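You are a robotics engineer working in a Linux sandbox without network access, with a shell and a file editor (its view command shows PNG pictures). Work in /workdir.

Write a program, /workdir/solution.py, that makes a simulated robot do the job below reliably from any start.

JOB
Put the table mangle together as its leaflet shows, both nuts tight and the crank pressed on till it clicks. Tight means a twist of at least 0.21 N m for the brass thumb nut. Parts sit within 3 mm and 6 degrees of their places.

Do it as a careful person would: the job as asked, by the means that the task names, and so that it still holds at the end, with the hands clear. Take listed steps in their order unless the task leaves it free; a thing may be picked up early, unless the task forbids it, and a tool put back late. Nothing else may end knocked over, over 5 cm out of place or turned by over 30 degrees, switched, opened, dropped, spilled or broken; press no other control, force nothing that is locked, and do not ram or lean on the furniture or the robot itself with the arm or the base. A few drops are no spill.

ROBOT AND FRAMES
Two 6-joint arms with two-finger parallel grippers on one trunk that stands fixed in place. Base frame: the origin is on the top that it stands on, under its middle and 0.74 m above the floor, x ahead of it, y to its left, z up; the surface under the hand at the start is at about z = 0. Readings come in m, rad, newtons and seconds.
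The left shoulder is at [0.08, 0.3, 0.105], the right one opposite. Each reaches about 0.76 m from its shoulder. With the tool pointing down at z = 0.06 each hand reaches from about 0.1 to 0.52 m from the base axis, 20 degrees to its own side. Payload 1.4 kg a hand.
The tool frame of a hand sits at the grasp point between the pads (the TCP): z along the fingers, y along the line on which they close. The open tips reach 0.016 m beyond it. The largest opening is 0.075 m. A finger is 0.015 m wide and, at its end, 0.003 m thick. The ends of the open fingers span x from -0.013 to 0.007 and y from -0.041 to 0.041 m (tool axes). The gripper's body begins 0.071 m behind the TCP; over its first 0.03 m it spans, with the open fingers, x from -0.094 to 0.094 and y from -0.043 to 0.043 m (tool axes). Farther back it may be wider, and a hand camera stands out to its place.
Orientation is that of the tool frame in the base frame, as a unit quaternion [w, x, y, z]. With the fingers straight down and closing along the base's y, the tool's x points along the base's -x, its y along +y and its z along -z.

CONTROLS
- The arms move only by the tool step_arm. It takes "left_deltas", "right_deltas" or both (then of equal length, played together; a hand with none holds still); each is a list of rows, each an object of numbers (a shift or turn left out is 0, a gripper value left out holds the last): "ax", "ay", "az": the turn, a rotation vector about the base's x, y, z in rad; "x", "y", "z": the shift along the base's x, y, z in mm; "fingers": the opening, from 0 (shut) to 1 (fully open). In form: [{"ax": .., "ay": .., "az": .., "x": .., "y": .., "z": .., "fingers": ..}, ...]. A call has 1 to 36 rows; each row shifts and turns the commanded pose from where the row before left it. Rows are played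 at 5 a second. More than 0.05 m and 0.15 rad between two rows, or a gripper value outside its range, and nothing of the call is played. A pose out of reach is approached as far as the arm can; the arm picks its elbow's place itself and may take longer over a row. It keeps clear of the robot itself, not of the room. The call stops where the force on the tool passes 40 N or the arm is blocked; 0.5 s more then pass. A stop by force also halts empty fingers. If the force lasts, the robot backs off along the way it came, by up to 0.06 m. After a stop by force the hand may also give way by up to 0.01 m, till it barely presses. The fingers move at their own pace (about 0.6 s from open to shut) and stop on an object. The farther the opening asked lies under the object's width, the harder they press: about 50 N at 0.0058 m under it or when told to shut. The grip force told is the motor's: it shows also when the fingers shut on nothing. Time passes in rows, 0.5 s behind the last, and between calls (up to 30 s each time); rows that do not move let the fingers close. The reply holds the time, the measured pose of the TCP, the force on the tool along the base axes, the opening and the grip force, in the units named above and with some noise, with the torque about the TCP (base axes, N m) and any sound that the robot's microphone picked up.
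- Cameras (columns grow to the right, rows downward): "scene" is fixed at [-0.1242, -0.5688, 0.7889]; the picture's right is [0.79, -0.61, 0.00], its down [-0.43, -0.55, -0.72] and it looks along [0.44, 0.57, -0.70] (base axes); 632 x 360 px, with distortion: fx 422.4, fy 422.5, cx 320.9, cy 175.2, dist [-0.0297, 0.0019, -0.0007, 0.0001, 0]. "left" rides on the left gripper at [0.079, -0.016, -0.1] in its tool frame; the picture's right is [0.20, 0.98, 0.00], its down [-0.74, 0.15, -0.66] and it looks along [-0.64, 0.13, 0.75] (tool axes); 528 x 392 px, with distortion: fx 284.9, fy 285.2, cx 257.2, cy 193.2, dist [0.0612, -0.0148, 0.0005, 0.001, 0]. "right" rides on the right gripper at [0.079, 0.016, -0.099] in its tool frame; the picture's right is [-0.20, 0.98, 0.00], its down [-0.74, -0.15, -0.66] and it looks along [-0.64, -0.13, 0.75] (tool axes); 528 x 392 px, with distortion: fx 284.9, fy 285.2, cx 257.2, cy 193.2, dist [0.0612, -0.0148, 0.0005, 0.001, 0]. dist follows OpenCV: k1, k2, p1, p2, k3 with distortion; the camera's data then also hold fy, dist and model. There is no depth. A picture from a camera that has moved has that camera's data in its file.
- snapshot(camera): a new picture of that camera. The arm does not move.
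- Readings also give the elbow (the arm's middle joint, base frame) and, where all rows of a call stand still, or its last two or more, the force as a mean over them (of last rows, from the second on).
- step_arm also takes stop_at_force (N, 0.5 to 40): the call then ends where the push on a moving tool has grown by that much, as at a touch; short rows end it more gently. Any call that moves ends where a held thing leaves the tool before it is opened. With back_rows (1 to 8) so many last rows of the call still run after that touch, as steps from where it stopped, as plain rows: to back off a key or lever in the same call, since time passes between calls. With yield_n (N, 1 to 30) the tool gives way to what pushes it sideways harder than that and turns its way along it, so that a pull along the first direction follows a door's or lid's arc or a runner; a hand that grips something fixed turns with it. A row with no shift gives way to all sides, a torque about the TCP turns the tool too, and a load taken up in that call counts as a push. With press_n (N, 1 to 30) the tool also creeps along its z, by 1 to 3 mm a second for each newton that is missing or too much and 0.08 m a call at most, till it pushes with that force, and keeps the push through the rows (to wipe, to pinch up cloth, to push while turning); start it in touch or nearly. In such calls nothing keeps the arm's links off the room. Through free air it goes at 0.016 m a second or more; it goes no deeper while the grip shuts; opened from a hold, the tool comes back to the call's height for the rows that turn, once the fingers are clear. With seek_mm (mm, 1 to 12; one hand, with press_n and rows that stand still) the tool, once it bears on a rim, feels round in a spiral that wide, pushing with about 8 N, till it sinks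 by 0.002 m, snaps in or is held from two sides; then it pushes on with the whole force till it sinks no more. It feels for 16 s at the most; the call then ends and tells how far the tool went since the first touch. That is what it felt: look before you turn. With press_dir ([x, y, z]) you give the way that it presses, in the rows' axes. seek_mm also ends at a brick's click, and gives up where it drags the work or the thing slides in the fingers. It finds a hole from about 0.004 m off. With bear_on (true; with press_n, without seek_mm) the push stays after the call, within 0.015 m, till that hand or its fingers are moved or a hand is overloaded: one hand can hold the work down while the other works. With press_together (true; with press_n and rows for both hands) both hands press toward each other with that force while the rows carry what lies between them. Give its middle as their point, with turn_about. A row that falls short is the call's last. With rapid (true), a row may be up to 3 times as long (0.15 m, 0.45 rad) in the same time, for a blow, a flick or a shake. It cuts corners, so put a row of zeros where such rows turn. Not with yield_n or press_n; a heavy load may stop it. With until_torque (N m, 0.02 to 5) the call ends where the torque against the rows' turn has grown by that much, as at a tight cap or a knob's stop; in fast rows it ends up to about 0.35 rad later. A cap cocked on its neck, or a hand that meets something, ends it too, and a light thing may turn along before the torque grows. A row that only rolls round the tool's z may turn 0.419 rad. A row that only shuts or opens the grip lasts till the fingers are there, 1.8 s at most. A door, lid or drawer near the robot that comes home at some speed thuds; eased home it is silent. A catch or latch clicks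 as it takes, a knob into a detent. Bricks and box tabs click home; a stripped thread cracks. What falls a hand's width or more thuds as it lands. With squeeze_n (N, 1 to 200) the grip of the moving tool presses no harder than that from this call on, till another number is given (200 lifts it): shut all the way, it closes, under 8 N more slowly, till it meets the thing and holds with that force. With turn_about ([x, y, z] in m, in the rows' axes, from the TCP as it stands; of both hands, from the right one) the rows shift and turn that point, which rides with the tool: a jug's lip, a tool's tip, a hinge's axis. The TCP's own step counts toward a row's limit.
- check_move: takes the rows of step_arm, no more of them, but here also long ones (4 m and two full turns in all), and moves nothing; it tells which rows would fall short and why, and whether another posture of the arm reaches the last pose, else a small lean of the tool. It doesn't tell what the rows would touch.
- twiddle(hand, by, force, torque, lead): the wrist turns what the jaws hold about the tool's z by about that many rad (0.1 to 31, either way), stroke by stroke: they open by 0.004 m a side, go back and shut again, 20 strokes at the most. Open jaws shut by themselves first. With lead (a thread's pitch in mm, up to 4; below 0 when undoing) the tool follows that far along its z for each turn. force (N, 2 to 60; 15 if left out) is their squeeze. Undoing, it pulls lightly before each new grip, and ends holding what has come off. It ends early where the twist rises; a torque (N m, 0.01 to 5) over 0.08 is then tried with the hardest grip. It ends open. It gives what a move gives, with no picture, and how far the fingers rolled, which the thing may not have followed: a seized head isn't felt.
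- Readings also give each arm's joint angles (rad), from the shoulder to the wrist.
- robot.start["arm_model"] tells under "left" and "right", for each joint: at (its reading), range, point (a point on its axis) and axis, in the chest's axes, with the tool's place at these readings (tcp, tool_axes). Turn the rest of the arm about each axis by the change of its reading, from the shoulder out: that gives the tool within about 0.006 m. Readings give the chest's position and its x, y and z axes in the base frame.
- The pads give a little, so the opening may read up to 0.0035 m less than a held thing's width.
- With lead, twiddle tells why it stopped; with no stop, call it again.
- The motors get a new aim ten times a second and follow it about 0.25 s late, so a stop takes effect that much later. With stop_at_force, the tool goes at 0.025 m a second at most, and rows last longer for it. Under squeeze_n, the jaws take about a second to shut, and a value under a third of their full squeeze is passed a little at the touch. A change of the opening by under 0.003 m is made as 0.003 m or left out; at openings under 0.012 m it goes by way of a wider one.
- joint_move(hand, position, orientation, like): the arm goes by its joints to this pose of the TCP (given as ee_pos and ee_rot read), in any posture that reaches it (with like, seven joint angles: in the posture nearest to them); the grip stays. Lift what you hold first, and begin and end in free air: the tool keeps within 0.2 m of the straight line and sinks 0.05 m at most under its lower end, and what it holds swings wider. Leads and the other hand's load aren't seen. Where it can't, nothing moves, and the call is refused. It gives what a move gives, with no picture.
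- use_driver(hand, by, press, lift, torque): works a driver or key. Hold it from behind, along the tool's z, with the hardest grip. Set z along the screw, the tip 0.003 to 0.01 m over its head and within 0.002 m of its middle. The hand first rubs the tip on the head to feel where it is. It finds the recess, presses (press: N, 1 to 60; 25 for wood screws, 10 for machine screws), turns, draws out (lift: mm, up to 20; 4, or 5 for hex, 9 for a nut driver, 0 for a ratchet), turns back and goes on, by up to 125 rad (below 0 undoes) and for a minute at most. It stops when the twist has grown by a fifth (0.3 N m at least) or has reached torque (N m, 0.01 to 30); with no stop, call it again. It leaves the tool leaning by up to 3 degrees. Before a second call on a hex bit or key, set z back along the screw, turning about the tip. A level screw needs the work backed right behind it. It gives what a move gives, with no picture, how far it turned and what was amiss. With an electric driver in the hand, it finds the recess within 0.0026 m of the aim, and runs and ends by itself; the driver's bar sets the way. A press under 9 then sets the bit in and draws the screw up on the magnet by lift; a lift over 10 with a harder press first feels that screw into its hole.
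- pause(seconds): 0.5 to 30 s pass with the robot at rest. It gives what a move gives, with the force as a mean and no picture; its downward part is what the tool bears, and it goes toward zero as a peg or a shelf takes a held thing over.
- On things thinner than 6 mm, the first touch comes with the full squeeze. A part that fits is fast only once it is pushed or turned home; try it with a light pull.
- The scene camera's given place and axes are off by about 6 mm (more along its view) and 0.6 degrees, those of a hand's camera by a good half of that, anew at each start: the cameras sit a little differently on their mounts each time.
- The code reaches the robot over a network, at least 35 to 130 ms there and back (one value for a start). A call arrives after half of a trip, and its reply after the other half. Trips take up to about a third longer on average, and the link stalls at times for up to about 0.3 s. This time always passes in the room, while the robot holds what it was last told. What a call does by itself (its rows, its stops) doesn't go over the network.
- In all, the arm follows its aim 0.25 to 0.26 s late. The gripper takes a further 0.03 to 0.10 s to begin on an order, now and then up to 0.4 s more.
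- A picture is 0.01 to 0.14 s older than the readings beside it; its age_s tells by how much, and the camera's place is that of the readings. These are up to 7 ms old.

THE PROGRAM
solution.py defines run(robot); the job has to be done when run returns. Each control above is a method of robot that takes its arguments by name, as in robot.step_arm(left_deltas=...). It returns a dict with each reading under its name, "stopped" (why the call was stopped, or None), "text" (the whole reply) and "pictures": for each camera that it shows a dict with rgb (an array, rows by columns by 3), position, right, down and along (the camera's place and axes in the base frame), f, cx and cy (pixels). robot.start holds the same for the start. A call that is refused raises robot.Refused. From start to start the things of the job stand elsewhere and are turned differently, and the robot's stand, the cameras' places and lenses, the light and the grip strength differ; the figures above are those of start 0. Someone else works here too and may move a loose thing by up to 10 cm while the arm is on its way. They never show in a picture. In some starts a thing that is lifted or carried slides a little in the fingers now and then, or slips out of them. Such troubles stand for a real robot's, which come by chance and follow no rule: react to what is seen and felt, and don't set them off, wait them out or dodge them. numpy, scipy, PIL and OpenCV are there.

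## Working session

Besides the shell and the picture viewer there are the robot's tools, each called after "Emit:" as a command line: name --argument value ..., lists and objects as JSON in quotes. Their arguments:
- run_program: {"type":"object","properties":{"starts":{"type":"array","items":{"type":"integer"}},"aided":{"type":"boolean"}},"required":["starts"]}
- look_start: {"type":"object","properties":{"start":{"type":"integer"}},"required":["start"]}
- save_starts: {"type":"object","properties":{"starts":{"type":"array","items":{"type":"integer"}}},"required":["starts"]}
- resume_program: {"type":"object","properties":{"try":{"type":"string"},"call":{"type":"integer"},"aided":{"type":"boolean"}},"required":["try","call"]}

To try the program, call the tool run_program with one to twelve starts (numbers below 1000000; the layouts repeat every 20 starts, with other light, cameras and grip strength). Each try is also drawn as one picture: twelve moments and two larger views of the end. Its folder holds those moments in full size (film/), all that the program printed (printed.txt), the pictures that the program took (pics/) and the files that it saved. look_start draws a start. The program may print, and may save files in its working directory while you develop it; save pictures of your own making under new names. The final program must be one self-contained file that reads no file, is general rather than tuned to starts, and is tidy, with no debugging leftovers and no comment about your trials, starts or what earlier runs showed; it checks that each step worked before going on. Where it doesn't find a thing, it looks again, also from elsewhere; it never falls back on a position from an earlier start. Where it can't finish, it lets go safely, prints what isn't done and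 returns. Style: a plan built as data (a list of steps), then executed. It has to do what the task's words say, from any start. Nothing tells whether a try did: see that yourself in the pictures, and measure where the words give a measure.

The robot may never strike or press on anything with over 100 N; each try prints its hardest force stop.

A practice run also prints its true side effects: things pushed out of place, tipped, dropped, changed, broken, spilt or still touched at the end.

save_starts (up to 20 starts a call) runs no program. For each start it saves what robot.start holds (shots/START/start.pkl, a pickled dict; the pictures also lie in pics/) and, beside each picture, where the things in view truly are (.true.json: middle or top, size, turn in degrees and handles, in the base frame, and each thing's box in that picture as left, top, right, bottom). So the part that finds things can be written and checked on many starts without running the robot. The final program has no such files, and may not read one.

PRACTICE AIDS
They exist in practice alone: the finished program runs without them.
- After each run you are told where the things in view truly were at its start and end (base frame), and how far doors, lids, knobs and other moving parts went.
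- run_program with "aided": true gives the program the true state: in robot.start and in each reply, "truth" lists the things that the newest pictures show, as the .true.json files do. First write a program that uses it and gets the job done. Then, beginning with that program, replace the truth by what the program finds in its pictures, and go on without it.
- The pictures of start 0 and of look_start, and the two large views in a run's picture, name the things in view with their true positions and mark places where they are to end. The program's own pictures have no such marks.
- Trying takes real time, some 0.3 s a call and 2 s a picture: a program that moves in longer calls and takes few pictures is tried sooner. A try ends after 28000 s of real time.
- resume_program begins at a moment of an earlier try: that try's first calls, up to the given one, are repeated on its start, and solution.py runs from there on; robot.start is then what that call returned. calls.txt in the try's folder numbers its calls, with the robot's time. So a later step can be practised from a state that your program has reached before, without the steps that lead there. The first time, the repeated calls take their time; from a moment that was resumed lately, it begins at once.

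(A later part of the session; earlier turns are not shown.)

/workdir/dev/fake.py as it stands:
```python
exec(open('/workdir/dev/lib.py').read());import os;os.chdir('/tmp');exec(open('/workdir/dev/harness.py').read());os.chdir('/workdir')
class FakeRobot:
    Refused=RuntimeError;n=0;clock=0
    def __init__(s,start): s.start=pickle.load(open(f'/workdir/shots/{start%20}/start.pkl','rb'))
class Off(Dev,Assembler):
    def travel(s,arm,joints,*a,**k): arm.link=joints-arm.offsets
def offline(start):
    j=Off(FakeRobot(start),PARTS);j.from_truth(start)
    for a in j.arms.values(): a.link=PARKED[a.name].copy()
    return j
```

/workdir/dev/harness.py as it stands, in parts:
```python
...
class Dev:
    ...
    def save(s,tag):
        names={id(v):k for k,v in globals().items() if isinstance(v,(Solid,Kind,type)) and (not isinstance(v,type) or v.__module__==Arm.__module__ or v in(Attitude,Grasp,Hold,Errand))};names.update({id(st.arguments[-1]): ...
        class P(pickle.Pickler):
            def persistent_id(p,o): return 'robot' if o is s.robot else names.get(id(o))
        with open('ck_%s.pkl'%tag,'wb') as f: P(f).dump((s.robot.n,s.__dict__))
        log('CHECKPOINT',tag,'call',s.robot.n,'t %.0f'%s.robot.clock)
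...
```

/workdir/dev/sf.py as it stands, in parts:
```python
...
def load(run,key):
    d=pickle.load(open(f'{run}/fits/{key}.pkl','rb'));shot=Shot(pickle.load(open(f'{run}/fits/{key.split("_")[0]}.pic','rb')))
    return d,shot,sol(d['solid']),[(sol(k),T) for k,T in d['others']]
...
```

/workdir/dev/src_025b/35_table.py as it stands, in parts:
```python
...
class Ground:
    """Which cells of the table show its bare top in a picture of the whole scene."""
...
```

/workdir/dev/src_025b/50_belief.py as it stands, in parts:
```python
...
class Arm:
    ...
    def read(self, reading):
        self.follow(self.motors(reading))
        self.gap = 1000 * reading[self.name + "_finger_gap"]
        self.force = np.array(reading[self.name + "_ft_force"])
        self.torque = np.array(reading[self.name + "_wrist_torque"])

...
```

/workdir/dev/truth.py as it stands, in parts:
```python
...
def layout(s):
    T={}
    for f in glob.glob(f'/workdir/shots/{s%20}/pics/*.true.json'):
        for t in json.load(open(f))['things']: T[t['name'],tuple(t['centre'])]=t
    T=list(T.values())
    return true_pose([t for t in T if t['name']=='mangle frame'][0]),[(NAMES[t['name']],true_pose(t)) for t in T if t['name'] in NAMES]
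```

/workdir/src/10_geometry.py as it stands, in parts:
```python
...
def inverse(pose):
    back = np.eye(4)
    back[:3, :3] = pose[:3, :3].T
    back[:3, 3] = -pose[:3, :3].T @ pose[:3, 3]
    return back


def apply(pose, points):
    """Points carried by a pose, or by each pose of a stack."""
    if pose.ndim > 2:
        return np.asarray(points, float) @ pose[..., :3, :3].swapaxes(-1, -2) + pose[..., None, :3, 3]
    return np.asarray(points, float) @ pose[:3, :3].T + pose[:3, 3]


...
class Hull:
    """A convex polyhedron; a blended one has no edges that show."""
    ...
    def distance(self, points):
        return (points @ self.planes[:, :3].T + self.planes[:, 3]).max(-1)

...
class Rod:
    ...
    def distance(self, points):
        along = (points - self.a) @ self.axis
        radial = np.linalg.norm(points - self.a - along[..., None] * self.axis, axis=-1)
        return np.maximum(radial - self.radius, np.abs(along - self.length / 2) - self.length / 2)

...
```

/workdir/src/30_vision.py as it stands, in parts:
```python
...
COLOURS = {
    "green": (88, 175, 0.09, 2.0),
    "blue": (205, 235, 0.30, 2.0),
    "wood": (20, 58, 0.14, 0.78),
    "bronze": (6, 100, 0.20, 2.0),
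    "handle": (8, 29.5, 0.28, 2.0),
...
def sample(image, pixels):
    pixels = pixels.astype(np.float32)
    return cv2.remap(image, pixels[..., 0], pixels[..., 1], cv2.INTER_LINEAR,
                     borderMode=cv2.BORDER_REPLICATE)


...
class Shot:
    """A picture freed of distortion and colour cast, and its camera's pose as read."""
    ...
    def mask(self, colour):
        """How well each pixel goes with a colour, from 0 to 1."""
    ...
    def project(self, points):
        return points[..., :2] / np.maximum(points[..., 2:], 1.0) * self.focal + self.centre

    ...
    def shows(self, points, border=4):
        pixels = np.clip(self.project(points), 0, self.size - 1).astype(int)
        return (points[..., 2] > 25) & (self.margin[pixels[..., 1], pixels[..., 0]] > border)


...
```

```bash
cd /workdir; python3 - <<'E'
import json,glob
names={}
for s in range(20):
    for f in glob.glob(f'shots/{s}/pics/*.true.json')+glob.glob(f'shots/{s}/*.true.json'):
        d=json.load(open(f))
        L=d if isinstance(d,list) else d.get('things',d)
        for t in L: names.setdefault(t['name'],{})[s]=t
for n,v in names.items(): print(n,len(v),str(list(v.values())[0])[:260])
E
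cat > /tmp/scenes.py <<'E'
from PIL import Image
import numpy as np,glob
ims=[np.array(Image.open(glob.glob(f'/workdir/shots/{s}/pics/*scene.png')[0]).convert('RGB').resize((474,270))) for s in range(20)]
Image.fromarray(np.vstack([np.hstack(ims[r*4:r*4+4]) for r in range(5)])).save('/workdir/v/a.png')
E
python3 /tmp/scenes.py
```

```text
mangle frame 20 {'name': 'mangle frame', 'centre': [0.441, 0.012, 0.091], 'size': [0.29, 0.155, 0.182], 'yaw': -87.0, 'tilt': 0, 'foot_top_z': [0.0, 0.182], 'box': [-18, -12, 82, 170]}
bronze bearing 20 {'name': 'bronze bearing', 'centre': [0.223, -0.271, 0.016], 'size': [0.015, 0.027, 0.024], 'yaw': 109.0, 'tilt': 0, 'foot_top_z': [0.004, 0.028]}
pressure block 20 {'name': 'pressure block', 'centre': [0.305, -0.368, 0.023], 'size': [0.015, 0.027, 0.038], 'yaw': -82.0, 'tilt': 0, 'foot_top_z': [0.004, 0.042]}
coil spring 20 {'name': 'coil spring', 'centre': [0.358, -0.361, 0.017], 'size': [0.017, 0.016, 0.026], 'yaw': -82.0, 'tilt': 0, 'foot_top_z': [0.004, 0.03]}
wooden roller 20 {'name': 'wooden roller', 'centre': [0.212, -0.027, 0.032], 'size': [0.044, 0.044, 0.28], 'yaw': 7.0, 'tilt': 90, 'foot_top_z': [0.006, 0.058]}
rubber roller 20 {'name': 'rubber roller', 'centre': [0.289, -0.029, 0.032], 'size': [0.044, 0.044, 0.302], 'yaw': 7.0, 'tilt': 90, 'foot_top_z': [0.006, 0.058]}
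feed board 20 {'name': 'feed board', 'centre': [0.323, 0.235, 0.015], 'size': [0.2, 0.05, 0.022], 'yaw': -2.0, 'tilt': 0, 'foot_top_z': [0.004, 0.026], 'box': [132, -8, 232, 111]}
top beam 20 {'name': 'top beam', 'centre': [0.33, 0.407, 0.02], 'size': [0.276, 0.06, 0.032], 'yaw': -2.0, 'tilt': 0, 'foot_top_z': [0.004, 0.036], 'box': [317, -12, 534, 202]}
brass thumb nut 20 {'name': 'brass thumb nut', 'centre': [0.41, -0.354, 0.012], 'size': [0.028, 0.028, 0.016], 'yaw': -82.0, 'tilt': 0, 'foot_top_z': [0.004, 0.02]}
mangle crank 19 {'name': 'mangle crank', 'centre': [0.473, -0.309, 0.015], 'size': [0.084, 0.022, 0.076], 'yaw': 7.0, 'tilt': 90, 'foot_top_z': [0.004, 0.026]}
small parts tray 14 {'name': 'small parts tray', 'centre': [0.364, -0.324, 0.006], 'size': [0.17, 0.31, 0.012], 'yaw': -82.0, 'tilt': 0, 'foot_top_z': [0.0, 0.012]}
long parts tray 7 {'name': 'long parts tray', 'centre': [0.362, 0.292, 0.006], 'size': [0.26, 0.31, 0.012], 'yaw': -93.0, 'tilt': 0, 'foot_top_z': [0.0, 0.012], 'box': [45, -12, 518, 240]}
yellow t-shirt 2 {'name': 'yellow t-shirt', 'centre': [0.333, -0.301, 0.032], 'corners': [[0.432, -0.345, 0.002], [0.262, -0.201, 0.003], [0.232, -0.25, 0.004], [0.38, -0.419, 0.008]], 'top_z': 0.111, 'own_corners': [[0.254, -0.305, 0.001], [0.326, -0.297, 0.001], [0.382, -0.3
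roller rest 1 {'name': 'roller rest', 'centre': [0.225, 0.232, 0.018], 'size': [0.33, 0.125, 0.036], 'yaw': -92.0, 'tilt': 0, 'foot_top_z': [0.0, 0.036]}
```

View /workdir/v/a.png

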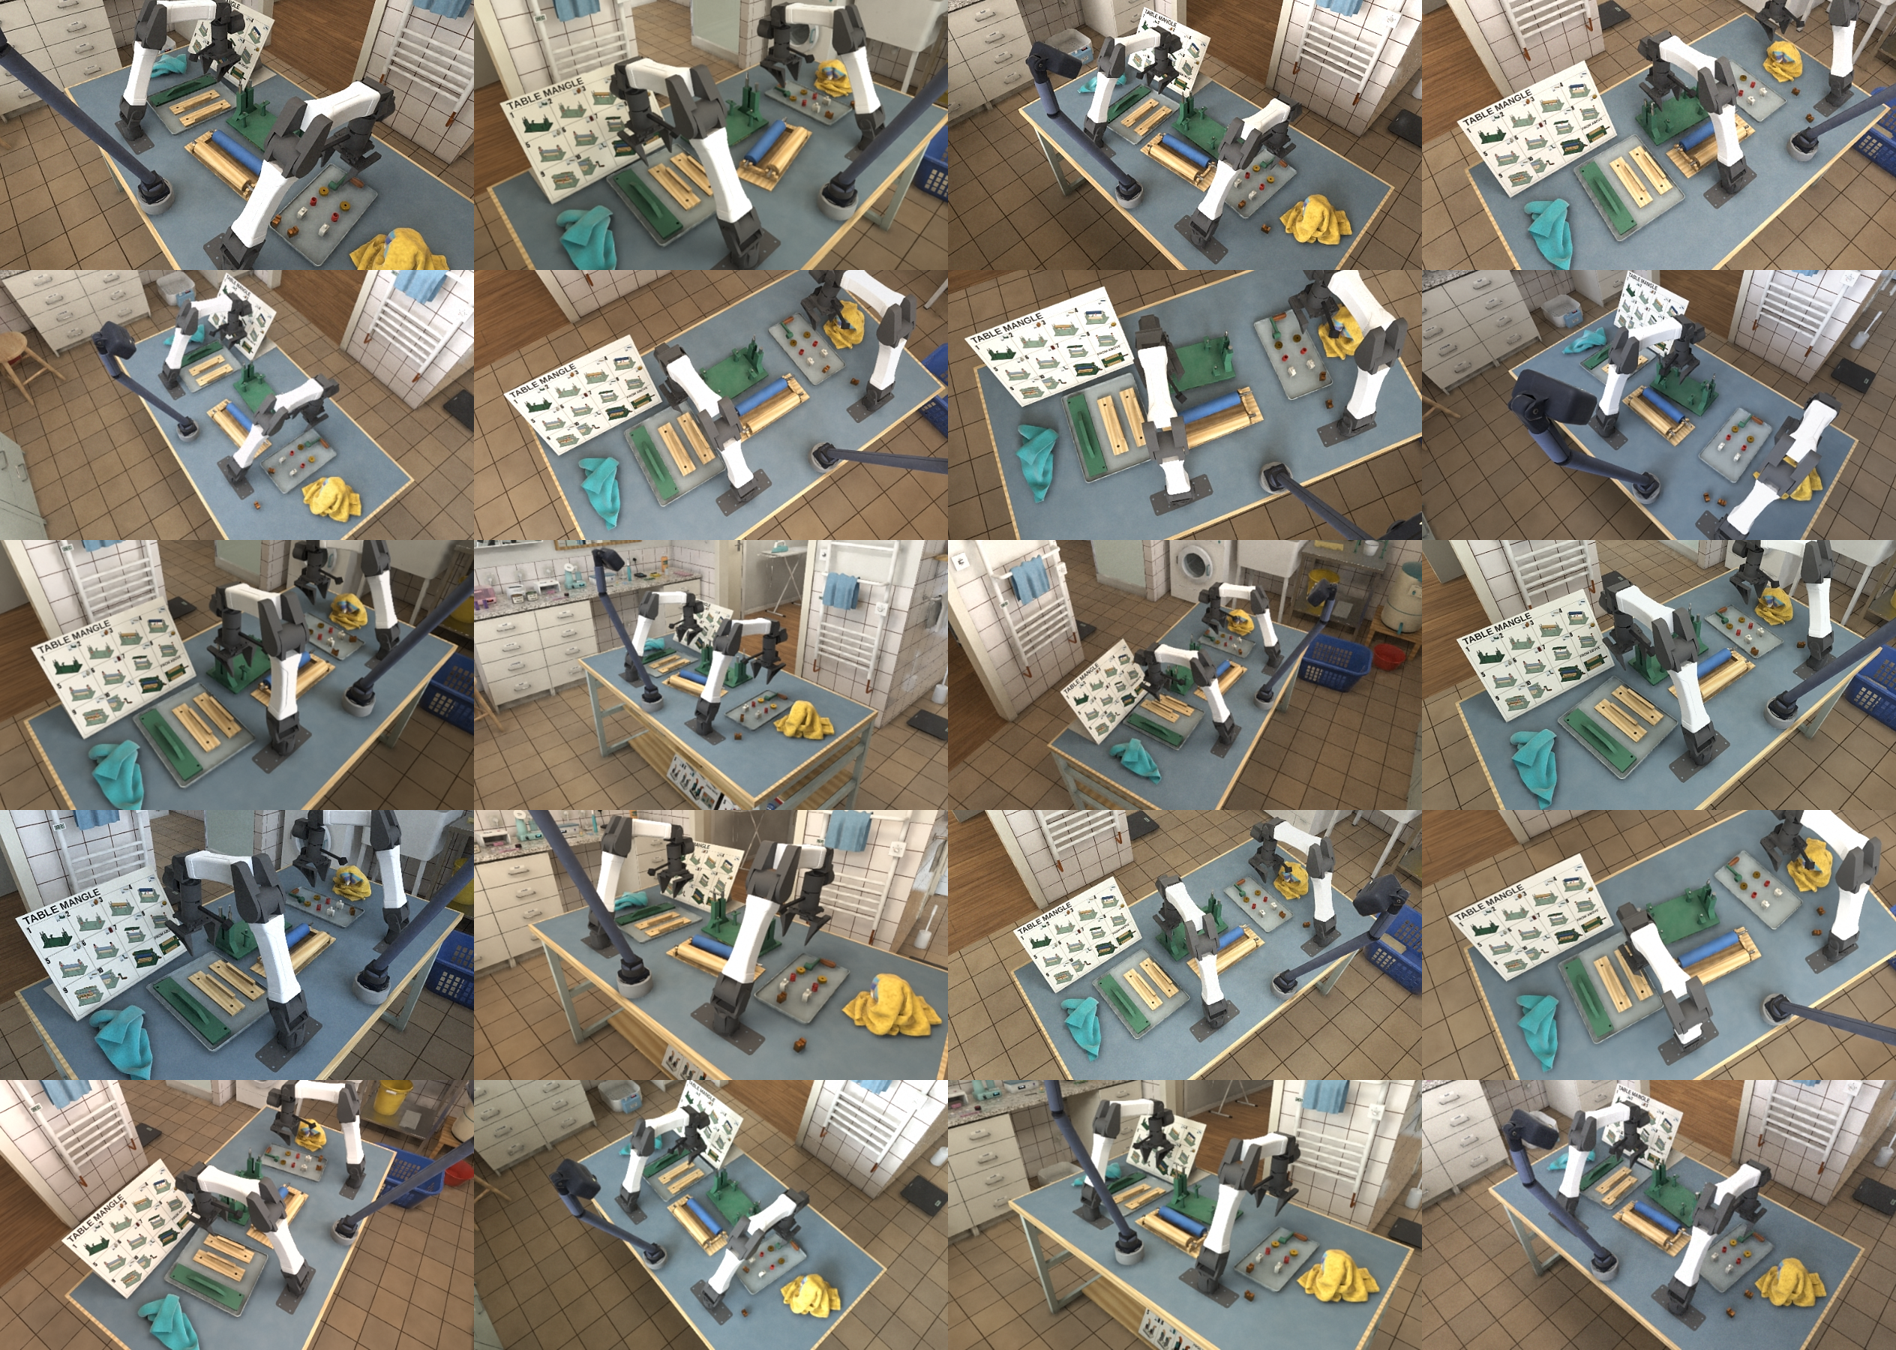

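```bash
cd /workdir; sed -n 1,110p src/30_vision.py; sed -n 1,60p src/75_finding.py; grep -n "def leaflet_zone" -A8 src/*.py; grep -n "def fold_arms" -A12 src/*.py
```

```text
# ----------------------------------------------------------------------------
# Pictures, and fitting solids to the edges in them
# ----------------------------------------------------------------------------

# hue from, hue to (degrees), saturation from, saturation to
COLOURS = {
    "green": (88, 175, 0.09, 2.0),
    "blue": (205, 235, 0.30, 2.0),
    "wood": (20, 58, 0.14, 0.78),
    "bronze": (6, 100, 0.20, 2.0),
    "handle": (8, 29.5, 0.28, 2.0),
    "brass": (28, 105, 0.28, 2.0),
    "metal": (12, 62, 0.52, 2.0),
    "red": (-18, 11, 0.45, 2.0),
    "white": (-180, 180, -1.0, 0.30),
    "steel": (-180, 180, -1.0, 0.45),
    "grey": (-180, 180, -1.0, 0.16),
}
NEUTRAL = ("white", "steel", "grey")
GRIPPER_TINT = np.array([1.03, 1.0, 0.97], np.float32)
PROFILE_STEP = 0.5
FEW_EDGES = 15

Edges = namedtuple("Edges", "points owners pixels normals inner outer")


def sample(image, pixels):
    pixels = pixels.astype(np.float32)
    return cv2.remap(image, pixels[..., 0], pixels[..., 1], cv2.INTER_LINEAR,
                     borderMode=cv2.BORDER_REPLICATE)


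def whitening(picture):
    """The gains that make the gripper's body grey in a hand camera's picture."""
    body = np.asarray(picture["rgb"], np.float32)[-22:, 200:-200].mean((0, 1))
    return np.clip(body.mean() * GRIPPER_TINT / body, 0.85, 1.18)


class Shot:
    """A picture freed of distortion and colour cast, and its camera's pose as read."""

    def __init__(self, picture, gains):
        self.focal = np.array([picture["f"], picture.get("fy", picture["f"])])
        self.centre = np.array([picture["cx"], picture["cy"]])
        matrix = np.array([[self.focal[0], 0, self.centre[0]], [0, self.focal[1], self.centre[1]], [0, 0, 1]])
        rgb = np.asarray(picture["rgb"], np.float32)
        self.size = np.array(rgb.shape[1::-1])
        maps = cv2.initUndistortRectifyMap(matrix, np.array(picture.get("dist", np.zeros(5)), float), None,
                                           matrix, rgb.shape[1::-1], cv2.CV_32FC1)
        covered = (maps[0] >= 0) & (maps[0] <= self.size[0] - 1) & (maps[1] >= 0) & (maps[1] <= self.size[1] - 1)
        self.margin = cv2.distanceTransform(np.pad(covered, 1).astype(np.uint8), cv2.DIST_L2, 3)[1:-1, 1:-1]
        self.rgb = np.clip(cv2.remap(rgb * gains, *maps, cv2.INTER_CUBIC, borderMode=cv2.BORDER_REPLICATE), 0, 290)
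        smooth = cv2.GaussianBlur(self.rgb, (0, 0), 0.6)
        red, green, blue = smooth[..., 0], smooth[..., 1], smooth[..., 2]
        self.tone = np.dstack([(red + 2 * green + blue) / 4, 0.7 * (red - green), 0.35 * (red + green) - 0.7 * blue])
        self.hsv = cv2.cvtColor(cv2.GaussianBlur(self.rgb, (0, 0), 0.9) + 3, cv2.COLOR_RGB2HSV)
        self.masks = {}
        self.read = np.eye(4)
        axes = np.array([picture["right"], picture["down"], picture["along"]]).T
        self.read[:3, :3] = Rotation.from_matrix(axes).as_matrix()
        self.read[:3, 3] = 1000 * np.asarray(picture["position"])

    def mask(self, colour):
        """How well each pixel goes with a colour, from 0 to 1."""
        if colour == "cream":
            level = self.hsv[..., 2] * (1 - self.hsv[..., 1])
            coarse = np.clip(level, 1, 255).astype(np.uint8)
            wide = cv2.morphologyEx(cv2.medianBlur(coarse, 7), cv2.MORPH_OPEN, np.ones((31, 31)))
            return self.mask("white") * np.clip((level / np.maximum(wide, cv2.medianBlur(coarse, 61)) - 1.08) / 0.14, 0, 1)
        if colour not in self.masks:
            low, high, pale, deep = COLOURS[colour]
            hue, saturation = self.hsv[..., 0], self.hsv[..., 1]
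            off = np.abs((hue - (low + high) / 2 + 180) % 360 - 180) - (high - low) / 2
            fits = np.clip(0.5 + np.minimum(saturation - pale, deep - saturation) / 0.1, 0, 1)
            self.masks[colour] = fits if colour in NEUTRAL else fits * np.clip(0.5 - off / 8, 0, 1)
        return self.masks[colour]

    @cached_property
    def grain(self):
        """For each pixel the direction of the step there as a doubled angle, the longer the clearer the step."""
        dx, dy = (cv2.Sobel(self.tone, -1, *order, scale=1 / 8) for order in ((1, 0), (0, 1)))
        power = (dx * dx + dy * dy).sum(2)
        usual = (1.5 + 0.012 * self.tone[..., 0]) ** 2 + 0.6 * power + 0.4 * cv2.dilate(power, np.ones((5, 5)))
        return cv2.GaussianBlur(np.dstack([(dx * dx - dy * dy).sum(2) / usual, 2 * (dx * dy).sum(2) / usual]), (0, 0), 0.8)

    def project(self, points):
        return points[..., :2] / np.maximum(points[..., 2:], 1.0) * self.focal + self.centre

    def rays(self, pixels):
        flat = (np.asarray(pixels, float) - self.centre) / self.focal
        return unit(np.concatenate([flat, np.ones(flat.shape[:-1] + (1,))], -1))

    def shows(self, points, border=4):
        pixels = np.clip(self.project(points), 0, self.size - 1).astype(int)
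        return (points[..., 2] > 25) & (self.margin[pixels[..., 1], pixels[..., 0]] > border)


def cast_all(placed, rays):
    """Depth and colour of the first solid along rays from the camera."""
    depth, colour = np.full(len(rays), np.inf), np.full(len(rays), "", "U8")
    for solid, pose in placed:
        found, which = solid.cast(inverse(pose)[:3, 3], rays @ pose[:3, :3])
        nearer = found < depth
        depth[nearer], colour[nearer] = found[nearer], solid.colours[which[nearer]]
    return depth, colour


def unblocked(placed, points):


# ----------------------------------------------------------------------------
# Finding parts
# ----------------------------------------------------------------------------

UNKNOWN = 0.3
LEVELS = (PILLAR_TOP + 10, SHELF_TOP + 8, BASE_TOP, 6.0)
LOOKALIKES = {BEARINGS: NUTS, NUTS: BEARINGS, WOOD_ROLLERS: BOARDS, BOARDS: WOOD_ROLLERS}
CONVINCING, LESS_CLEAR = 0.9, {FRAMES: 0.7, RUBBER_ROLLERS: 0.72, CRANKS: 0.75}
Sighting = namedtuple("Sighting", "worth kind pose")
Picture = namedtuple("Picture", "shot camera others")


def leaflet_zone(frame):
    """The space behind and to the left of the frame where the leaflet leans on its stand."""
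    outline = ((85, 0), (175, 300), (400, 0), (400, 300))
    return Hull([(frame[0, 3] + x, frame[1, 3] + y, z) for x, z in outline for y in (200, 750)], "")


def within_reach(points):
    spans = [np.linalg.norm(points[..., :2] - arm_base(hand)[:2, 3], axis=-1) for hand in SIDE]
    nearest = np.minimum(*spans)
    return (nearest > 55) & (nearest < 620) & (points[..., 0] > 15) & (points[..., 0] < 620)


@lru_cache(maxsize=None)
def probes(kind, rest):
    """Points on a lying part that show its colour, and points in the air just round it."""
    solid, pose, generator = kind.solid, kind.rests[rest], np.random.default_rng(0)
    coloured = [piece.distance(solid.surface) for piece in solid.pieces if piece.colour not in ("steel", "hole", "handle")]
    inside = generator.choice(solid.surface[np.min(coloured, 0) < 0.1], 90)
    gap = np.clip(0.12 * kind.size, 5, 14)
    cloud = generator.uniform(solid.corners.min(0) - 2 * gap, solid.corners.max(0) + 2 * gap, (20000, 3))
    halo = cloud[(np.abs(solid.distance(cloud) - gap) < 0.3 * gap) & (apply(pose, cloud)[:, 2] > 0)]
    return apply(pose, inside), apply(pose, generator.choice(halo, 130))


def match_colour(picture, evidence, kind, rest, seeds):
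    """The pose near some seeds in which a lying part best fills a patch of colour; also how full and how clearly."""
    generator, (inside, halo) = np.random.default_rng(0), probes(kind, rest)
    x, y, z = np.vstack([inside, halo]).T
    scatter = np.array([0.12 * kind.size, 0.12 * kind.size, 0, 0.3])
    places = np.c_[generator.choice(seeds, 600), generator.uniform(-math.pi, math.pi, 600)]
    places += scatter * generator.normal(size=places.shape)
    for _ in range(6):
        cos, sin = np.cos(places[:, 3:]), np.sin(places[:, 3:])
        points = places[:, None, :3] + np.stack([cos * x - sin * y, sin * x + cos * y, 0 * cos + z], -1)
        values = sample(evidence, picture.shot.project(apply(inverse(picture.camera), points)))
        full = values[:, :len(inside)].mean(1)
        contrast = full - values[:, len(inside):].mean(1)
        order = np.argsort(-contrast - 0.3 * full)[:12]
        best, scatter = places[order], 0.6 * scatter
        places = np.vstack([best, np.repeat(best, 15, 0) + scatter * generator.normal(size=(180, 4))])
    return shift(*best[0, :3]) @ turn(Z, best[0, 3]) @ kind.rests[rest], full[order[0]], contrast[order[0]]


def match_edges(picture, kind, rest, point):
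    """The two unlike poses round a point in which a lying part's edges best go with the picture's grain."""
    shot, back, matches = picture.shot, inverse(picture.camera), []
src/75_finding.py:15:def leaflet_zone(frame):
src/75_finding.py-16-    """The space behind and to the left of the frame where the leaflet leans on its stand."""
src/75_finding.py-17-    outline = ((85, 0), (175, 300), (400, 0), (400, 300))
src/75_finding.py-18-    return Hull([(frame[0, 3] + x, frame[1, 3] + y, z) for x, z in outline for y in (200, 750)], "")
src/75_finding.py-19-
src/75_finding.py-20-
src/75_finding.py-21-def within_reach(points):
src/75_finding.py-22-    spans = [np.linalg.norm(points[..., :2] - arm_base(hand)[:2, 3], axis=-1) for hand in SIDE]
src/75_finding.py-23-    nearest = np.minimum(*spans)
src/75_finding.py:352:    def fold_arms(self):
src/75_finding.py-353-        """Raise the hands up and back from wherever they are, and find how the cameras sit."""
src/75_finding.py-354-        for arm in self.arms.values():
src/75_finding.py-355-            if arm.placed()[2, 3] < STUD_TOP + 60:
src/75_finding.py-356-                lifts = arm.joints + np.array([(0, -0.2, -0.1, 0, 0, 0), (0, -0.45, -0.1, -0.1, 0, 0)])
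src/75_finding.py-357-                self.play(arm, joint_path(arm, arm.joints, [*lifts, PARKED[arm.name]]))
src/75_finding.py-358-            self.calibrate_camera(arm)
src/75_finding.py-359-
src/75_finding.py-360-    def find_frame(self):
src/75_finding.py-361-        """Look for the frame from high above the near part of the table."""
src/75_finding.py-362-        self.zones = [box((500, 900), (-900, 900), (0, 400), ""), box((220, 900), (-900, 900), (60, STUD_TOP + 20), "")]
src/75_finding.py-363-        if not self.search([self.frame], 14, reach=600):
src/75_finding.py-364-            raise Trouble("the frame is not to be seen")
```

```bash
cd /workdir; sed -n 132,420p src/75_finding.py
```

```text
class Finder(Station):
    """Looks the table over for parts whose places are not known."""

    def __init__(self, robot, kinds):
        super().__init__(robot, kinds)
        self.ground = Ground(Shot(robot.start["pictures"]["scene"], 1.0))
        self.rest = Body("roller rest", REST, np.eye(4))
        self.finds, self.mirages, self.unseen = {}, [], np.ones(Ground.cells.shape[:2])
        self.leads = {part.kind: 0 * self.unseen for part in (self.frame, *self.parts)}

    def lead(self, kind, point, scatter, weight):
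        """Note a reason to look for a kind of part round a point."""
        self.leads[kind] = np.maximum(self.leads.get(kind, 0), weight * nearness(point, scatter))

    def miss(self, part):
        """A part is not where it was thought to be, though probably not far from there."""
        self.things = [thing for thing in self.things if thing is not part]
        self.unseen = np.maximum(self.unseen, nearness(part.middle, 90).clip(0.1))
        self.lead(part.kind, part.middle, 70, 6)
        part.in_the_open, part.upset = False, True

    def evidence(self, shot, colour, known):
        """How much each pixel speaks for a new thing of a colour, given the colours of the known things in view."""
        masked = (known != "") & ~np.isin(known, list({"green", "wood"} - {colour}))
        masked = cv2.dilate(cv2.resize(masked.astype(np.uint8), shot.size, interpolation=cv2.INTER_NEAREST), np.ones((7, 7)))
        return np.where((masked > 0) | (shot.margin < 3), np.float32(UNKNOWN), shot.mask(colour))

    def floor_under(self, kind, eye, ray):
        """The height of what a part that shows along a ray would lie on."""
        for level in LEVELS if kind.size < 100 else ():
            point = eye + ray * (level + kind.size / 3 - eye[2]) / ray[2]
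            below = np.array([*point[:2], level - 0.3])
            if level < eye[2] and any(thing.solid.distance(apply(inverse(thing.placed()), below)) < 0 for thing in self.things):
                return level
        if kind in ROLLERS and self.rest not in self.things:
            return CRADLE_Z - 22
        return 0.0 if kind is FRAMES else 2.0

    def patches(self, picture, evidence, kind, near):
        """For each patch of colour that suits a kind of part in size: where its pixels would lie on the table."""
        solid = cv2.morphologyEx((evidence > 0.5).astype(np.uint8), cv2.MORPH_OPEN, np.ones((3, 3)))
        count, labels = cv2.connectedComponents(cv2.dilate(solid, np.ones((3, 3))))
        (shot, camera, _), extents = picture, np.sort(kind.solid.extents)
        eye, height = camera[:3, 3], 22 if kind is BLOCKS else min(extents[0] / 2, 22)
        for label in range(1, count):
            pixels = np.argwhere((labels == label) & (solid > 0))[:, ::-1]
            rays = shot.rays(pixels[::len(pixels) // 200 + 1]) @ camera[:3, :3].T
            rays = rays[rays[:, 2] < -0.3]
            if not len(rays):
                continue
            floor = self.floor_under(kind, eye, rays.mean(0))
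            seeds = eye + rays * (floor + height - eye[2]) / rays[:, 2:]
            seeds[:, 2] = floor
            seeds = seeds[near(seeds) & (self.zones[0].distance(seeds + 20 * Z) > -10)]
            distance = np.linalg.norm(seeds.mean(0) - eye) if len(seeds) else np.inf
            share = len(pixels) * (distance / shot.focal[0]) ** 2 / (extents[1] * extents[2])
            if distance < 800 and kind.colour in ("metal", "red") and 0.2 < share < 3:
                self.lead(kind, seeds.mean(0), 35, 12)
            if distance < (520 if kind.size < 100 else 800) and 0.08 < share < 8:
                yield seeds

    def guesses(self, picture, evidence, kind, seeds, upset):
        """Poses in which a kind of part would explain a patch, each with a bonus; only an upset part lies anyhow."""
        rests = range(len(kind.rests) if upset or kind is CRANKS else 1)
        if kind is BLOCKS:
            for rest in rests:
                yield from [(pose, 0.24 if rest else 0.36) for pose in match_edges(picture, kind, rest, seeds.mean(0))]
            return
        matches = [match_colour(picture, evidence, kind, rest, seeds) for rest in rests]
        for rest, (pose, full, contrast) in enumerate(matches):
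            self.matched(kind, rest, pose, full, contrast)
            if full > 0.5 and contrast > max(0.15, 0.7 * max(match[2] for match in matches)):
                point = (pose @ inverse(kind.rests[rest]))[:3, 3]
                for guess in [pose, *(match_edges(picture, kind, rest, point) if kind is BEARINGS else ())]:
                    yield guess, 0.5 * contrast + 0.06 * (rest == 0)

    def cradles(self):
        """The poses that a roller can have on the rest."""
        return [self.rest.placed() @ shift(side * CRADLE_X, 0, CRADLE_Z) for side in BOTH if self.rest in self.things]

    def clashes(self, kind, pose):
        """Would a part in this pose lie within the table or a known thing?"""
        points = apply(pose, kind.load)
        depths = [thing.solid.distance(apply(inverse(thing.placed()), points)) for thing in self.things if thing is not self.rest]
        return any((depth < 0).mean() > 0.2 for depth in (points[:, 2] + 3, *depths))

    def refuted(self, kind, pose):
        """Has a closer look failed to show such a part here?"""
        return any(other is kind and np.linalg.norm(apply(pose, kind.middle) - point) < 15 for other, point in self.mirages)

    def picture(self, arm, shot, without=None):
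        return Picture(shot, arm.camera.placed(), self.in_sight(arm, without))

    def candidates(self, picture, kind, near, expected=(), upset=False):
        """The poses that a picture allows for a kind of part, rated."""
        shot, _, others = picture
        grid = np.stack(np.meshgrid(np.arange(2, shot.size[0], 4), np.arange(2, shot.size[1], 4)), -1)
        known = cast_all(others, shot.rays(grid.reshape(-1, 2)))[1].reshape(grid.shape[:2])
        evidence = self.evidence(shot, kind.colour, known)
        guesses = [guess for seeds in self.patches(picture, evidence, kind, near)
                   for guess in self.guesses(picture, evidence, kind, seeds, upset)]
        guesses += [(pose, 0.42) for pose in self.cradles() if kind in ROLLERS and near(pose[:3, 3])]
        for pose, bonus in guesses + [(pose, 0.43) for pose in expected]:
            for attempt in (try_level, try_leaning) if not self.clashes(kind, pose) else ():
                support, better = try_both_ways(attempt, picture, kind, pose)
                self.tried(kind, better, support, bonus)
                if support > FRAME_FIT:
                    yield Sighting(support + bonus + 0.08 * upset - 0.15 * self.refuted(kind, better), kind, better)
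                if not upset or bonus < 0.15 or (kind is BLOCKS and support < 0.3):
                    break

    def sightings(self, picture, parts, near=within_reach, expected=()):
        """The poses in which a picture shows some parts, best first; a part that looks alike may win instead."""
        kinds, found = [part.kind for part in parts], []
        for kind in dict.fromkeys([*kinds, *(LOOKALIKES.get(kind, kind) for kind in kinds)]):
            upset = any(part.upset for part in parts if part.kind is kind)
            for sighting in self.candidates(picture, kind, near, expected if kind in kinds else (), upset):
                if sighting.worth > LESS_CLEAR.get(kind, CONVINCING):
                    found.append(sighting)
                elif sighting.worth > 0.72 and not self.refuted(kind, sighting.pose):
                    self.lead(kind, apply(sighting.pose, kind.middle), 35, 12)
        chosen = []
        for sighting in sorted(found, key=lambda sighting: -sighting.worth):
            points = apply(sighting.pose, sighting.kind.load)
            gaps = [other.kind.solid.distance(apply(inverse(other.pose), points)) for other in chosen]
            if all(gap.min() > -1.5 and (gap < 0.7).mean() < 0.3 for gap in gaps):
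                chosen.append(sighting)
        return [sighting for sighting in chosen if sighting.kind in kinds]

    def agreed_poses(self, pictures, part, near):
        """The pose of an upset part that several pictures agree on best, if there is one."""
        kind, tried = part.kind, []
        for picture in pictures:
            found = sorted(self.candidates(picture, kind, near, [part.placed()], True), key=lambda sighting: -sighting.worth)
            tried += [try_all_round(pictures, kind, sighting.pose) for sighting in found[:5]]
        for support, pose in tried: self.tried(kind, pose, support, -1)
        tried.sort(key=lambda each: -each[0])
        return [pose for support, pose in tried if support > FRAME_FIT and not self.clashes(kind, pose)][:1]

    def find_rest(self, arm, shot):
        """Make out the rest under the rubber roller, with the wooden one beside it."""
        for roller in [thing.placed() for thing in self.things if thing.solid is RUBBER_ROLLER]:
            guesses = [shift(*roller[:2, 3]) @ turn(Z, heading(roller) + angle) @ shift(-CRADLE_X) for angle in (0, math.pi)]
            support, pose = max((try_level(self.picture(arm, shot), LADEN_RESTS, guess) for guess in guesses),
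                                key=lambda tried: tried[0])
            self.tried(LADEN_RESTS, pose, support, 0)
            if support > REST_FIT:
                self.rest.local = pose
                self.things.append(self.rest)

    def adopt(self, arm, shot, part, pose):
        """Take a sighting for a part, if measuring it bears that out."""
        sigma = sigmas((15, 15, 0.05), (0.02, 0.02, 4)) if part is self.frame else sigmas((3, 3, 2.2), (0.4, 0.4, 3))
        self.suppose(part, None, pose, sigma)
        self.belief.widen(part, 0.02 * part.upset * slant(part.kind))
        if self.measure(arm, shot, part):
            self.things.append(part)
            self.finds[part] = part.middle
            self.belief.widen(part, 0.04 * part.straying())

    def chances(self, parts):
        """Where some missing parts may yet be: on what is not bare table, by leads and near parts of their size."""
        if self.frame in parts:
            return self.unseen * nearness(400 * X, 170)
        weights = np.where(self.ground.bare, 0.12, 1.0) * nearness(self.frame.middle, 380)
        for thing in self.things:
            weights[thing.solid.distance(apply(inverse(thing.placed()), Ground.cells)) < 25] *= 0.2
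        for small in {part.kind.size < 100 for part in parts}:
            company = [nearness(point, 120) for part, point in self.finds.items() if (part.kind.size < 100) == small]
            weights += 1.5 * np.max([0 * weights, *company], 0) * np.where(self.ground.bare, 0.3, 1.0)
        return self.unseen * (weights + sum(self.leads[kind] for kind in {part.kind for part in parts}))

    def scan(self, weights, reach):
        """Take a camera to where it sees the most of the weighted cells, and note them as seen; returns its arm."""
        cells = Ground.cells.reshape(-1, 3) + 10 * Z
        points = DICE.choice(cells, 300, p=weights.ravel() / weights.sum())
        spans = cdist(points, points)
        heavy = (spans < 0.25 * reach).sum(1).argmax()
        arm = self.nearer_arm(points[heavy] + DICE.normal(0, 130, 3))
        targets = [points[heavy], *DICE.choice(points[spans[heavy] < 0.4 * reach], 4)]
        joints = np.vstack([viewpoints(arm, target, (0.6 * reach, 0.8 * reach)) for target in targets])

        def quality(rays):
            distance = np.linalg.norm(rays, axis=-1)
            return np.clip((rays[..., 2] / distance - 0.4) / 0.3, 0, 1) / (1 + (distance / reach) ** 6)

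        def worth(_, eyes, shown):
            return 12 * (shown * quality(eyes[:, None] - points)).mean(1)

        self.park(self.other(arm))
        self.take_view(arm, DICE.permutation(joints)[:1500], points, worth, self.things)
        camera = arm.camera.placed()
        seen = apply(inverse(camera), cells)
        shown = unhidden(arm.name, seen) & unblocked(self.in_sight(arm), seen)
        spared = np.where(np.linalg.norm(cells - points[heavy], axis=1) < 0.25 * reach, 0.8, 1.0)
        self.unseen *= (spared * (1 - 0.8 * shown * quality(camera[:3, 3] - cells))).reshape(weights.shape)
        return arm

    def nearer_arm(self, point):
        return self.arms["left" if point[1] > 0 else "right"]

    def search(self, parts, views, reach=420.0):
        """Look from one place after another till the parts are found; tells whether all of them were."""
        for _ in range(views):
            weights = self.chances([part for part in parts if part not in self.things])
            arm = self.scan(weights * within_reach(Ground.cells) * (self.zones[0].distance(Ground.cells) > 0), reach)
            shot = self.snapshot(arm)
            if self.frame in self.things:
                self.measure(arm, shot, self.frame)
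            for first in (True, False):
                missing = [part for part in parts if part not in self.things and (part.kind is RUBBER_ROLLERS) == first]
                for sighting in self.sightings(self.picture(arm, shot), missing) if missing else ():
                    for part in [part for part in missing if part.kind is sighting.kind and part not in self.things][:1]:
                        self.adopt(arm, shot, part, sighting.pose)
                if first and self.rest not in self.things:
                    self.find_rest(arm, shot)
            if all(part in self.things for part in parts):
                return True
        return False

    def fold_arms(self):
        """Raise the hands up and back from wherever they are, and find how the cameras sit."""
        for arm in self.arms.values():
            if arm.placed()[2, 3] < STUD_TOP + 60:
                lifts = arm.joints + np.array([(0, -0.2, -0.1, 0, 0, 0), (0, -0.45, -0.1, -0.1, 0, 0)])
                self.play(arm, joint_path(arm, arm.joints, [*lifts, PARKED[arm.name]]))
            self.calibrate_camera(arm)

    def find_frame(self):
        """Look for the frame from high above the near part of the table."""
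        self.zones = [box((500, 900), (-900, 900), (0, 400), ""), box((220, 900), (-900, 900), (60, STUD_TOP + 20), "")]
        if not self.search([self.frame], 14, reach=600):
            raise Trouble("the frame is not to be seen")
        if math.cos(heading(self.frame.local)) < 0:
            self.suppose(self.frame, None, self.frame.local @ turn(Z, math.pi), sigmas((10, 10, 0.05), (0.02, 0.02, 2)))
        self.zones, self.finds, self.unseen = [leaflet_zone(self.frame.local)], {}, np.ones_like(self.unseen)

    def survey(self):
        self.search(self.parts, 16)

    def close_look(self, part, taken):
        """A picture of a part from above, in a posture unlike those taken before; also the arm that took it."""
        nearer = self.nearer_arm(part.middle)
        for arm in (nearer, self.other(nearer)):
            self.park(self.other(arm))
            if self.view(arm, part, taken[arm.name], overhead=True):
                break
        taken[arm.name].append(arm.joints)
        shot = self.snapshot(arm)
        self.measure(arm, shot, self.frame)
        return self.picture(arm, shot, part), arm

    def locate(self, part):
        """Make sure from close by where and how a loose part lies, and search for it if it is gone."""
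        taken = {hand: [] for hand in SIDE}

        def near(points):
            return np.linalg.norm(points - middle, axis=-1) < (30 + part.kind.size / 2 if part.upset else 150)

        for _ in range(5):
            sought = part not in self.things
            if sought and not self.search([part], 14 if part.upset else 8):
                part.upset = True
                break
            middle = part.middle
            pictures, arms = zip(*[self.close_look(part, taken) for _ in range(3 if part.upset else 1)])
            self.things.remove(part)
            if part.upset:
                poses = self.agreed_poses(pictures, part, near)
            else:
                poses = [sighting.pose for sighting in self.sightings(pictures[0], [part], near, [part.placed()])]
            if poses:
                self.adopt(arms[-1], pictures[-1].shot, part, poses[0])
            if part not in self.things:
                self.mirages.append((part.kind, middle))
                self.finds.pop(part, None)
                if not sought:
                    self.miss(part)
            elif np.linalg.norm(part.middle - middle) < 20:
                return
            else:
                part.in_the_open = False
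        del self.mirages[:-4]
        raise Trouble(f"the {part.name} is not to be found")
```

```bash
cd /workdir; cat dev/truth.py; python3 - <<'E'
import json,glob
for s in range(20):
    for f in glob.glob(f'shots/{s}/pics/*.true.json')+glob.glob(f'shots/{s}/*.true.json'):
        d=json.load(open(f))
        L=d if isinstance(d,list) else d.get('things',d)
        for t in L:
            if 'shirt' in t['name']: print(s,t)
E
grep -n "^class Hull" -A45 src/10_geometry.py; grep -n "^def box" -A4 src/*.py;  grep -n "^class Rod" -A22 src/10_geometry.py
```

```text
NAMES={'bronze bearing':BEARINGS,'pressure block':BLOCKS,'coil spring':SPRINGS,'brass thumb nut':NUTS,'wooden roller':WOOD_ROLLERS,'rubber roller':RUBBER_ROLLERS,'top beam':BEAMS,'feed board':BOARDS,'mangle crank':CRANKS}
def true_pose(t):
    x,y,z=np.array(t['centre'])*1e3;a=t['yaw']*DEG;n=t['name'];z0=t['foot_top_z'][0]*1e3
    if n=='wooden roller': return shift(x,y,z)@turn(Z,a)
    if n=='rubber roller': return shift(x,y,z)@turn(Z,a)@shift(0,11,0)
    if n=='mangle crank': return shift(x,y,z)@turn(Z,a+DEG)@shift(-31,38,0)
    if n=='feed board': return shift(x,y,z0)@turn(Z,a-90*DEG)
    return shift(x,y,z0)@turn(Z,a+90*DEG)
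def layout(s):
    T={}
    for f in glob.glob(f'/workdir/shots/{s%20}/pics/*.true.json'):
        for t in json.load(open(f))['things']: T[t['name'],tuple(t['centre'])]=t
    T=list(T.values())
    return true_pose([t for t in T if t['name']=='mangle frame'][0]),[(NAMES[t['name']],true_pose(t)) for t in T if t['name'] in NAMES]
3 {'name': 'yellow t-shirt', 'centre': [0.333, -0.301, 0.032], 'corners': [[0.432, -0.345, 0.002], [0.262, -0.201, 0.003], [0.232, -0.25, 0.004], [0.38, -0.419, 0.008]], 'top_z': 0.111, 'own_corners': [[0.254, -0.305, 0.001], [0.326, -0.297, 0.001], [0.382, -0.399, 0.001], [0.278, -0.224, 0.001]], 'lies_open': 0.21, 'neck': [0.417, -0.323, 0.005], 'box': [454, 54, 507, 109]}
3 {'name': 'yellow t-shirt', 'centre': [0.333, -0.301, 0.032], 'corners': [[0.432, -0.345, 0.002], [0.262, -0.201, 0.003], [0.232, -0.25, 0.004], [0.38, -0.419, 0.008]], 'top_z': 0.111, 'own_corners': [[0.254, -0.305, 0.001], [0.326, -0.297, 0.001], [0.382, -0.399, 0.001], [0.278, -0.224, 0.001]], 'lies_open': 0.21, 'neck': [0.417, -0.323, 0.005], 'box': [55, -10, 379, 151]}
3 {'name': 'yellow t-shirt', 'centre': [0.333, -0.301, 0.032], 'corners': [[0.432, -0.345, 0.002], [0.262, -0.201, 0.003], [0.232, -0.25, 0.004], [0.38, -0.419, 0.008]], 'top_z': 0.111, 'own_corners': [[0.254, -0.305, 0.001], [0.326, -0.297, 0.001], [0.382, -0.399, 0.001], [0.278, -0.224, 0.001]], 'lies_open': 0.21, 'neck': [0.417, -0.323, 0.005]}
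7 {'name': 'yellow t-shirt', 'centre': [0.383, -0.351, 0.032], 'corners': [[0.482, -0.395, 0.002], [0.312, -0.251, 0.003], [0.282, -0.3, 0.004], [0.43, -0.469, 0.008]], 'top_z': 0.11, 'own_corners': [[0.304, -0.355, 0.001], [0.376, -0.347, 0.001], [0.432, -0.449, 0.001], [0.328, -0.274, 0.001]], 'lies_open': 0.21, 'neck': [0.467, -0.373, 0.005], 'box': [441, 247, 535, 308]}
7 {'name': 'yellow t-shirt', 'centre': [0.383, -0.351, 0.032], 'corners': [[0.482, -0.395, 0.002], [0.312, -0.251, 0.003], [0.282, -0.3, 0.004], [0.43, -0.469, 0.008]], 'top_z': 0.11, 'own_corners': [[0.304, -0.355, 0.001], [0.376, -0.347, 0.001], [0.432, -0.449, 0.001], [0.328, -0.274, 0.001]], 'lies_open': 0.21, 'neck': [0.467, -0.373, 0.005], 'box': [28, -11, 313, 207]}
7 {'name': 'yellow t-shirt', 'centre': [0.383, -0.351, 0.032], 'corners': [[0.482, -0.395, 0.002], [0.312, -0.251, 0.003], [0.282, -0.3, 0.004], [0.43, -0.469, 0.008]], 'top_z': 0.11, 'own_corners': [[0.304, -0.355, 0.001], [0.376, -0.347, 0.001], [0.432, -0.449, 0.001], [0.328, -0.274, 0.001]], 'lies_open': 0.21, 'neck': [0.467, -0.373, 0.005]}
106:class Hull:
107-    """A convex polyhedron; a blended one has no edges that show."""
108-
109-    def __init__(self, corners, colour, blended=False):
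110-        self.corners, self.colour, self.blended = np.array(corners, float), colour, blended
111-        planes = []
112-        for plane in ConvexHull(self.corners).equations:
113-            if not any(np.abs(plane - known).max() < 1e-4 for known in planes):
114-                planes.append(plane)
115-        self.planes = np.array(planes)
116-
117-    def moved(self, pose):
118-        return Hull(apply(pose, self.corners), self.colour, self.blended)
119-
120-    def distance(self, points):
121-        return (points @ self.planes[:, :3].T + self.planes[:, 3]).max(-1)
122-
123-    def entry(self, eye, rays):
124-        """Where each ray enters the piece (inf: nowhere)."""
125-        rate = rays @ self.planes[:, :3].T
126-        height = self.planes[:, :3] @ eye + self.planes[:, 3] + SKIN
127-        reach = -height / np.where(np.abs(rate) < 1e-9, 1e-9, rate)
128-        near = np.where(rate < 0, reach, -np.inf).max(1)
129-        far = np.where(rate >= 0, reach, np.inf).min(1)
130-        return np.where((near < far) & (near > 0), near, np.inf)
131-
132-    def creases(self, spacing):
133-        """Points on the edges and the edges' directions."""
134-        on = np.abs(self.corners @ self.planes[:, :3].T + self.planes[:, 3]) < 1e-3
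135-        points, tangents = [], []
136-        for i, j in zip(*np.triu_indices(len(self.corners), 1)):
137-            side = self.corners[j] - self.corners[i]
138-            if (on[i] & on[j]).sum() >= 2 and np.linalg.norm(side) > 1.5:
139-                count = max(1, int(np.linalg.norm(side) / spacing))
140-                points.append(self.corners[i] + np.outer((np.arange(count) + 0.5) / count, side))
141-                tangents.append(np.tile(unit(side), (count, 1)))
142-        return np.vstack(points), np.vstack(tangents)
143-
144-    def surface(self, spacing):
145-        points = [self.creases(spacing)[0], self.corners]
146-        for plane in self.planes:
147-            face = self.corners[np.abs(self.corners @ plane[:3] + plane[3]) < 1e-3]
148-            axes = np.array(across(plane[:3]))
149-            spans = [spread(side.min(), side.max(), spacing) for side in axes @ face.T]
150-            grid = np.stack(np.meshgrid(*spans), -1).reshape(-1, 2) @ axes - plane[3] * plane[:3]
151-            points.append(grid[self.distance(grid) < 0.01])
src/10_geometry.py:216:def box(xs, ys, zs, colour, blended=False):
src/10_geometry.py-217-    return Hull([(x, y, z) for x in xs for y in ys for z in zs], colour, blended)
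src/10_geometry.py-218-
src/10_geometry.py-219-
src/10_geometry.py-220-def prism(profile, ys, colour):
--
src/60_planning.py:12:def box_distance(points, middle, half):
src/60_planning.py-13-    out = np.abs(points - middle) - half
src/60_planning.py-14-    return np.linalg.norm(np.maximum(out, 0), axis=-1) + np.minimum(out.max(-1), 0)
src/60_planning.py-15-
src/60_planning.py-16-
155:class Rod:
156-    """A round bar from a to b; a blended one has no rims that show."""
157-
158-    def __init__(self, a, b, radius, colour, blended=False):
159-        self.a, self.b = np.array(a, float), np.array(b, float)
160-        self.radius, self.colour, self.blended = radius, colour, blended
161-        self.length = np.linalg.norm(self.b - self.a)
162-        self.axis = (self.b - self.a) / self.length
163-        u, v = across(self.axis)
164-        self.corners = np.array([end + radius * (i * u + j * v) for end in (self.a, self.b)
165-                                 for i in (-1, 1) for j in (-1, 1)])
166-
167-    def moved(self, pose):
168-        return Rod(apply(pose, self.a), apply(pose, self.b), self.radius, self.colour, self.blended)
169-
170-    def distance(self, points):
171-        along = (points - self.a) @ self.axis
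172-        radial = np.linalg.norm(points - self.a - along[..., None] * self.axis, axis=-1)
173-        return np.maximum(radial - self.radius, np.abs(along - self.length / 2) - self.length / 2)
174-
175-    def entry(self, eye, rays):
176-        start, rate = (eye - self.a) @ self.axis, rays @ self.axis
177-        offset, flat = eye - self.a - start * self.axis, rays - np.outer(rate, self.axis)
```

```bash
cd /workdir; cat > dev/hp.py <<'E'
exec(open('/workdir/dev/fake.py').read())
from PIL import Image
COLOURS["yellow"]=(38,58,0.55,2.0)
HEAP=Hull([(r*math.cos(a),r*math.sin(a),z) for r,z in((100,0),(75,55),(35,112)) for a in np.arange(12)*math.pi/6],"")
def heap(shot,ground):
    pts=np.random.default_rng(0).uniform((-100,-100,0),(100,100,112),(400,3));pts=pts[HEAP.distance(pts)<0]
    cells=Ground.cells.reshape(-1,3)
    seen=apply(inverse(shot.read),cells[:,None]+pts)
    y=np.where(shot.shows(seen,1),sample(shot.mask('yellow'),shot.project(seen)),0.5)
    sc=y.mean(1);sc[shot.shows(seen,1).mean(1)<0.3]=0
    good=sc>sc.max()-0.04
    return cells[good].mean(0),sc.max()
ims=[]
for s in range(20):
    st=pickle.load(open(f'shots/{s}/start.pkl','rb'));shot=Shot(st['pictures']['scene'],1.0)
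    c,sc=heap(shot,None);F,parts=layout(s)
    small=np.array([T[:3,3] for k,T in parts if k.size<100])
    print(s,c.astype(int),'%.2f'%sc,'rel',(c-F[:3,3]).astype(int)[:2],'nearest part',int(np.linalg.norm(small[:,:2]-c[:2],axis=1).min()))
    im=np.clip(shot.rgb,0,255).astype(np.uint8).copy();im[shot.mask('yellow')>.5]=(255,0,255)
    px=shot.project(apply(inverse(shot.read),HEAP.corners+c)).astype(np.int32)
    cv2.polylines(im,[cv2.convexHull(px)],True,(255,0,0),1)
    ims.append(cv2.resize(im,(474,270)))
Image.fromarray(np.vstack([np.hstack(ims[r*4:r*4+4]) for r in range(5)])).save('/workdir/v/a.png')
E
export OMP_NUM_THREADS=1; python3 dev/hp.py
```

```text
0 [ 365 -550    0] 0.71 rel [ -75 -562] nearest part 189
1 [ 316 -538    0] 0.44 rel [-136 -517] nearest part 105
2 [ 357 -550    0] 0.80 rel [ -76 -557] nearest part 160
3 [ 330 -291    0] 0.51 rel [ -71 -542] nearest part 170
4 [ 337 -622    0] 0.59 rel [ -52 -589] nearest part 193
5 [ 356 -438    0] 0.54 rel [ -89 -544] nearest part 158
6 [ 359 -428    0] 0.50 rel [ -94 -544] nearest part 152
7 [ 196 -483    0] 0.35 rel [-248 -687] nearest part 261
8 [ 266 -379    0] 0.45 rel [-124 -502] nearest part 105
9 [ 366 -582    0] 0.86 rel [ -85 -606] nearest part 203
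10 [ 335 -490    0] 0.39 rel [-109 -516] nearest part 117
11 [ 333 -382    0] 0.53 rel [-111 -492] nearest part 120
12 [ 356 -504    0] 0.41 rel [ -93 -534] nearest part 151
13 [ 341 -614    0] 0.78 rel [-108 -566] nearest part 206
14 [ 322 -401    0] 0.52 rel [-110 -522] nearest part 142
15 [ 360 -455    0] 0.62 rel [ -90 -575] nearest part 179
16 [207 664   0] 0.34 rel [-245  610] nearest part 916
17 [ 385 -550    0] 0.58 rel [ -68 -527] nearest part 182
18 [ 315 -625    0] 0.84 rel [ -77 -610] nearest part 191
19 [ 367 -559    0] 0.86 rel [ -85 -583] nearest part 149
```

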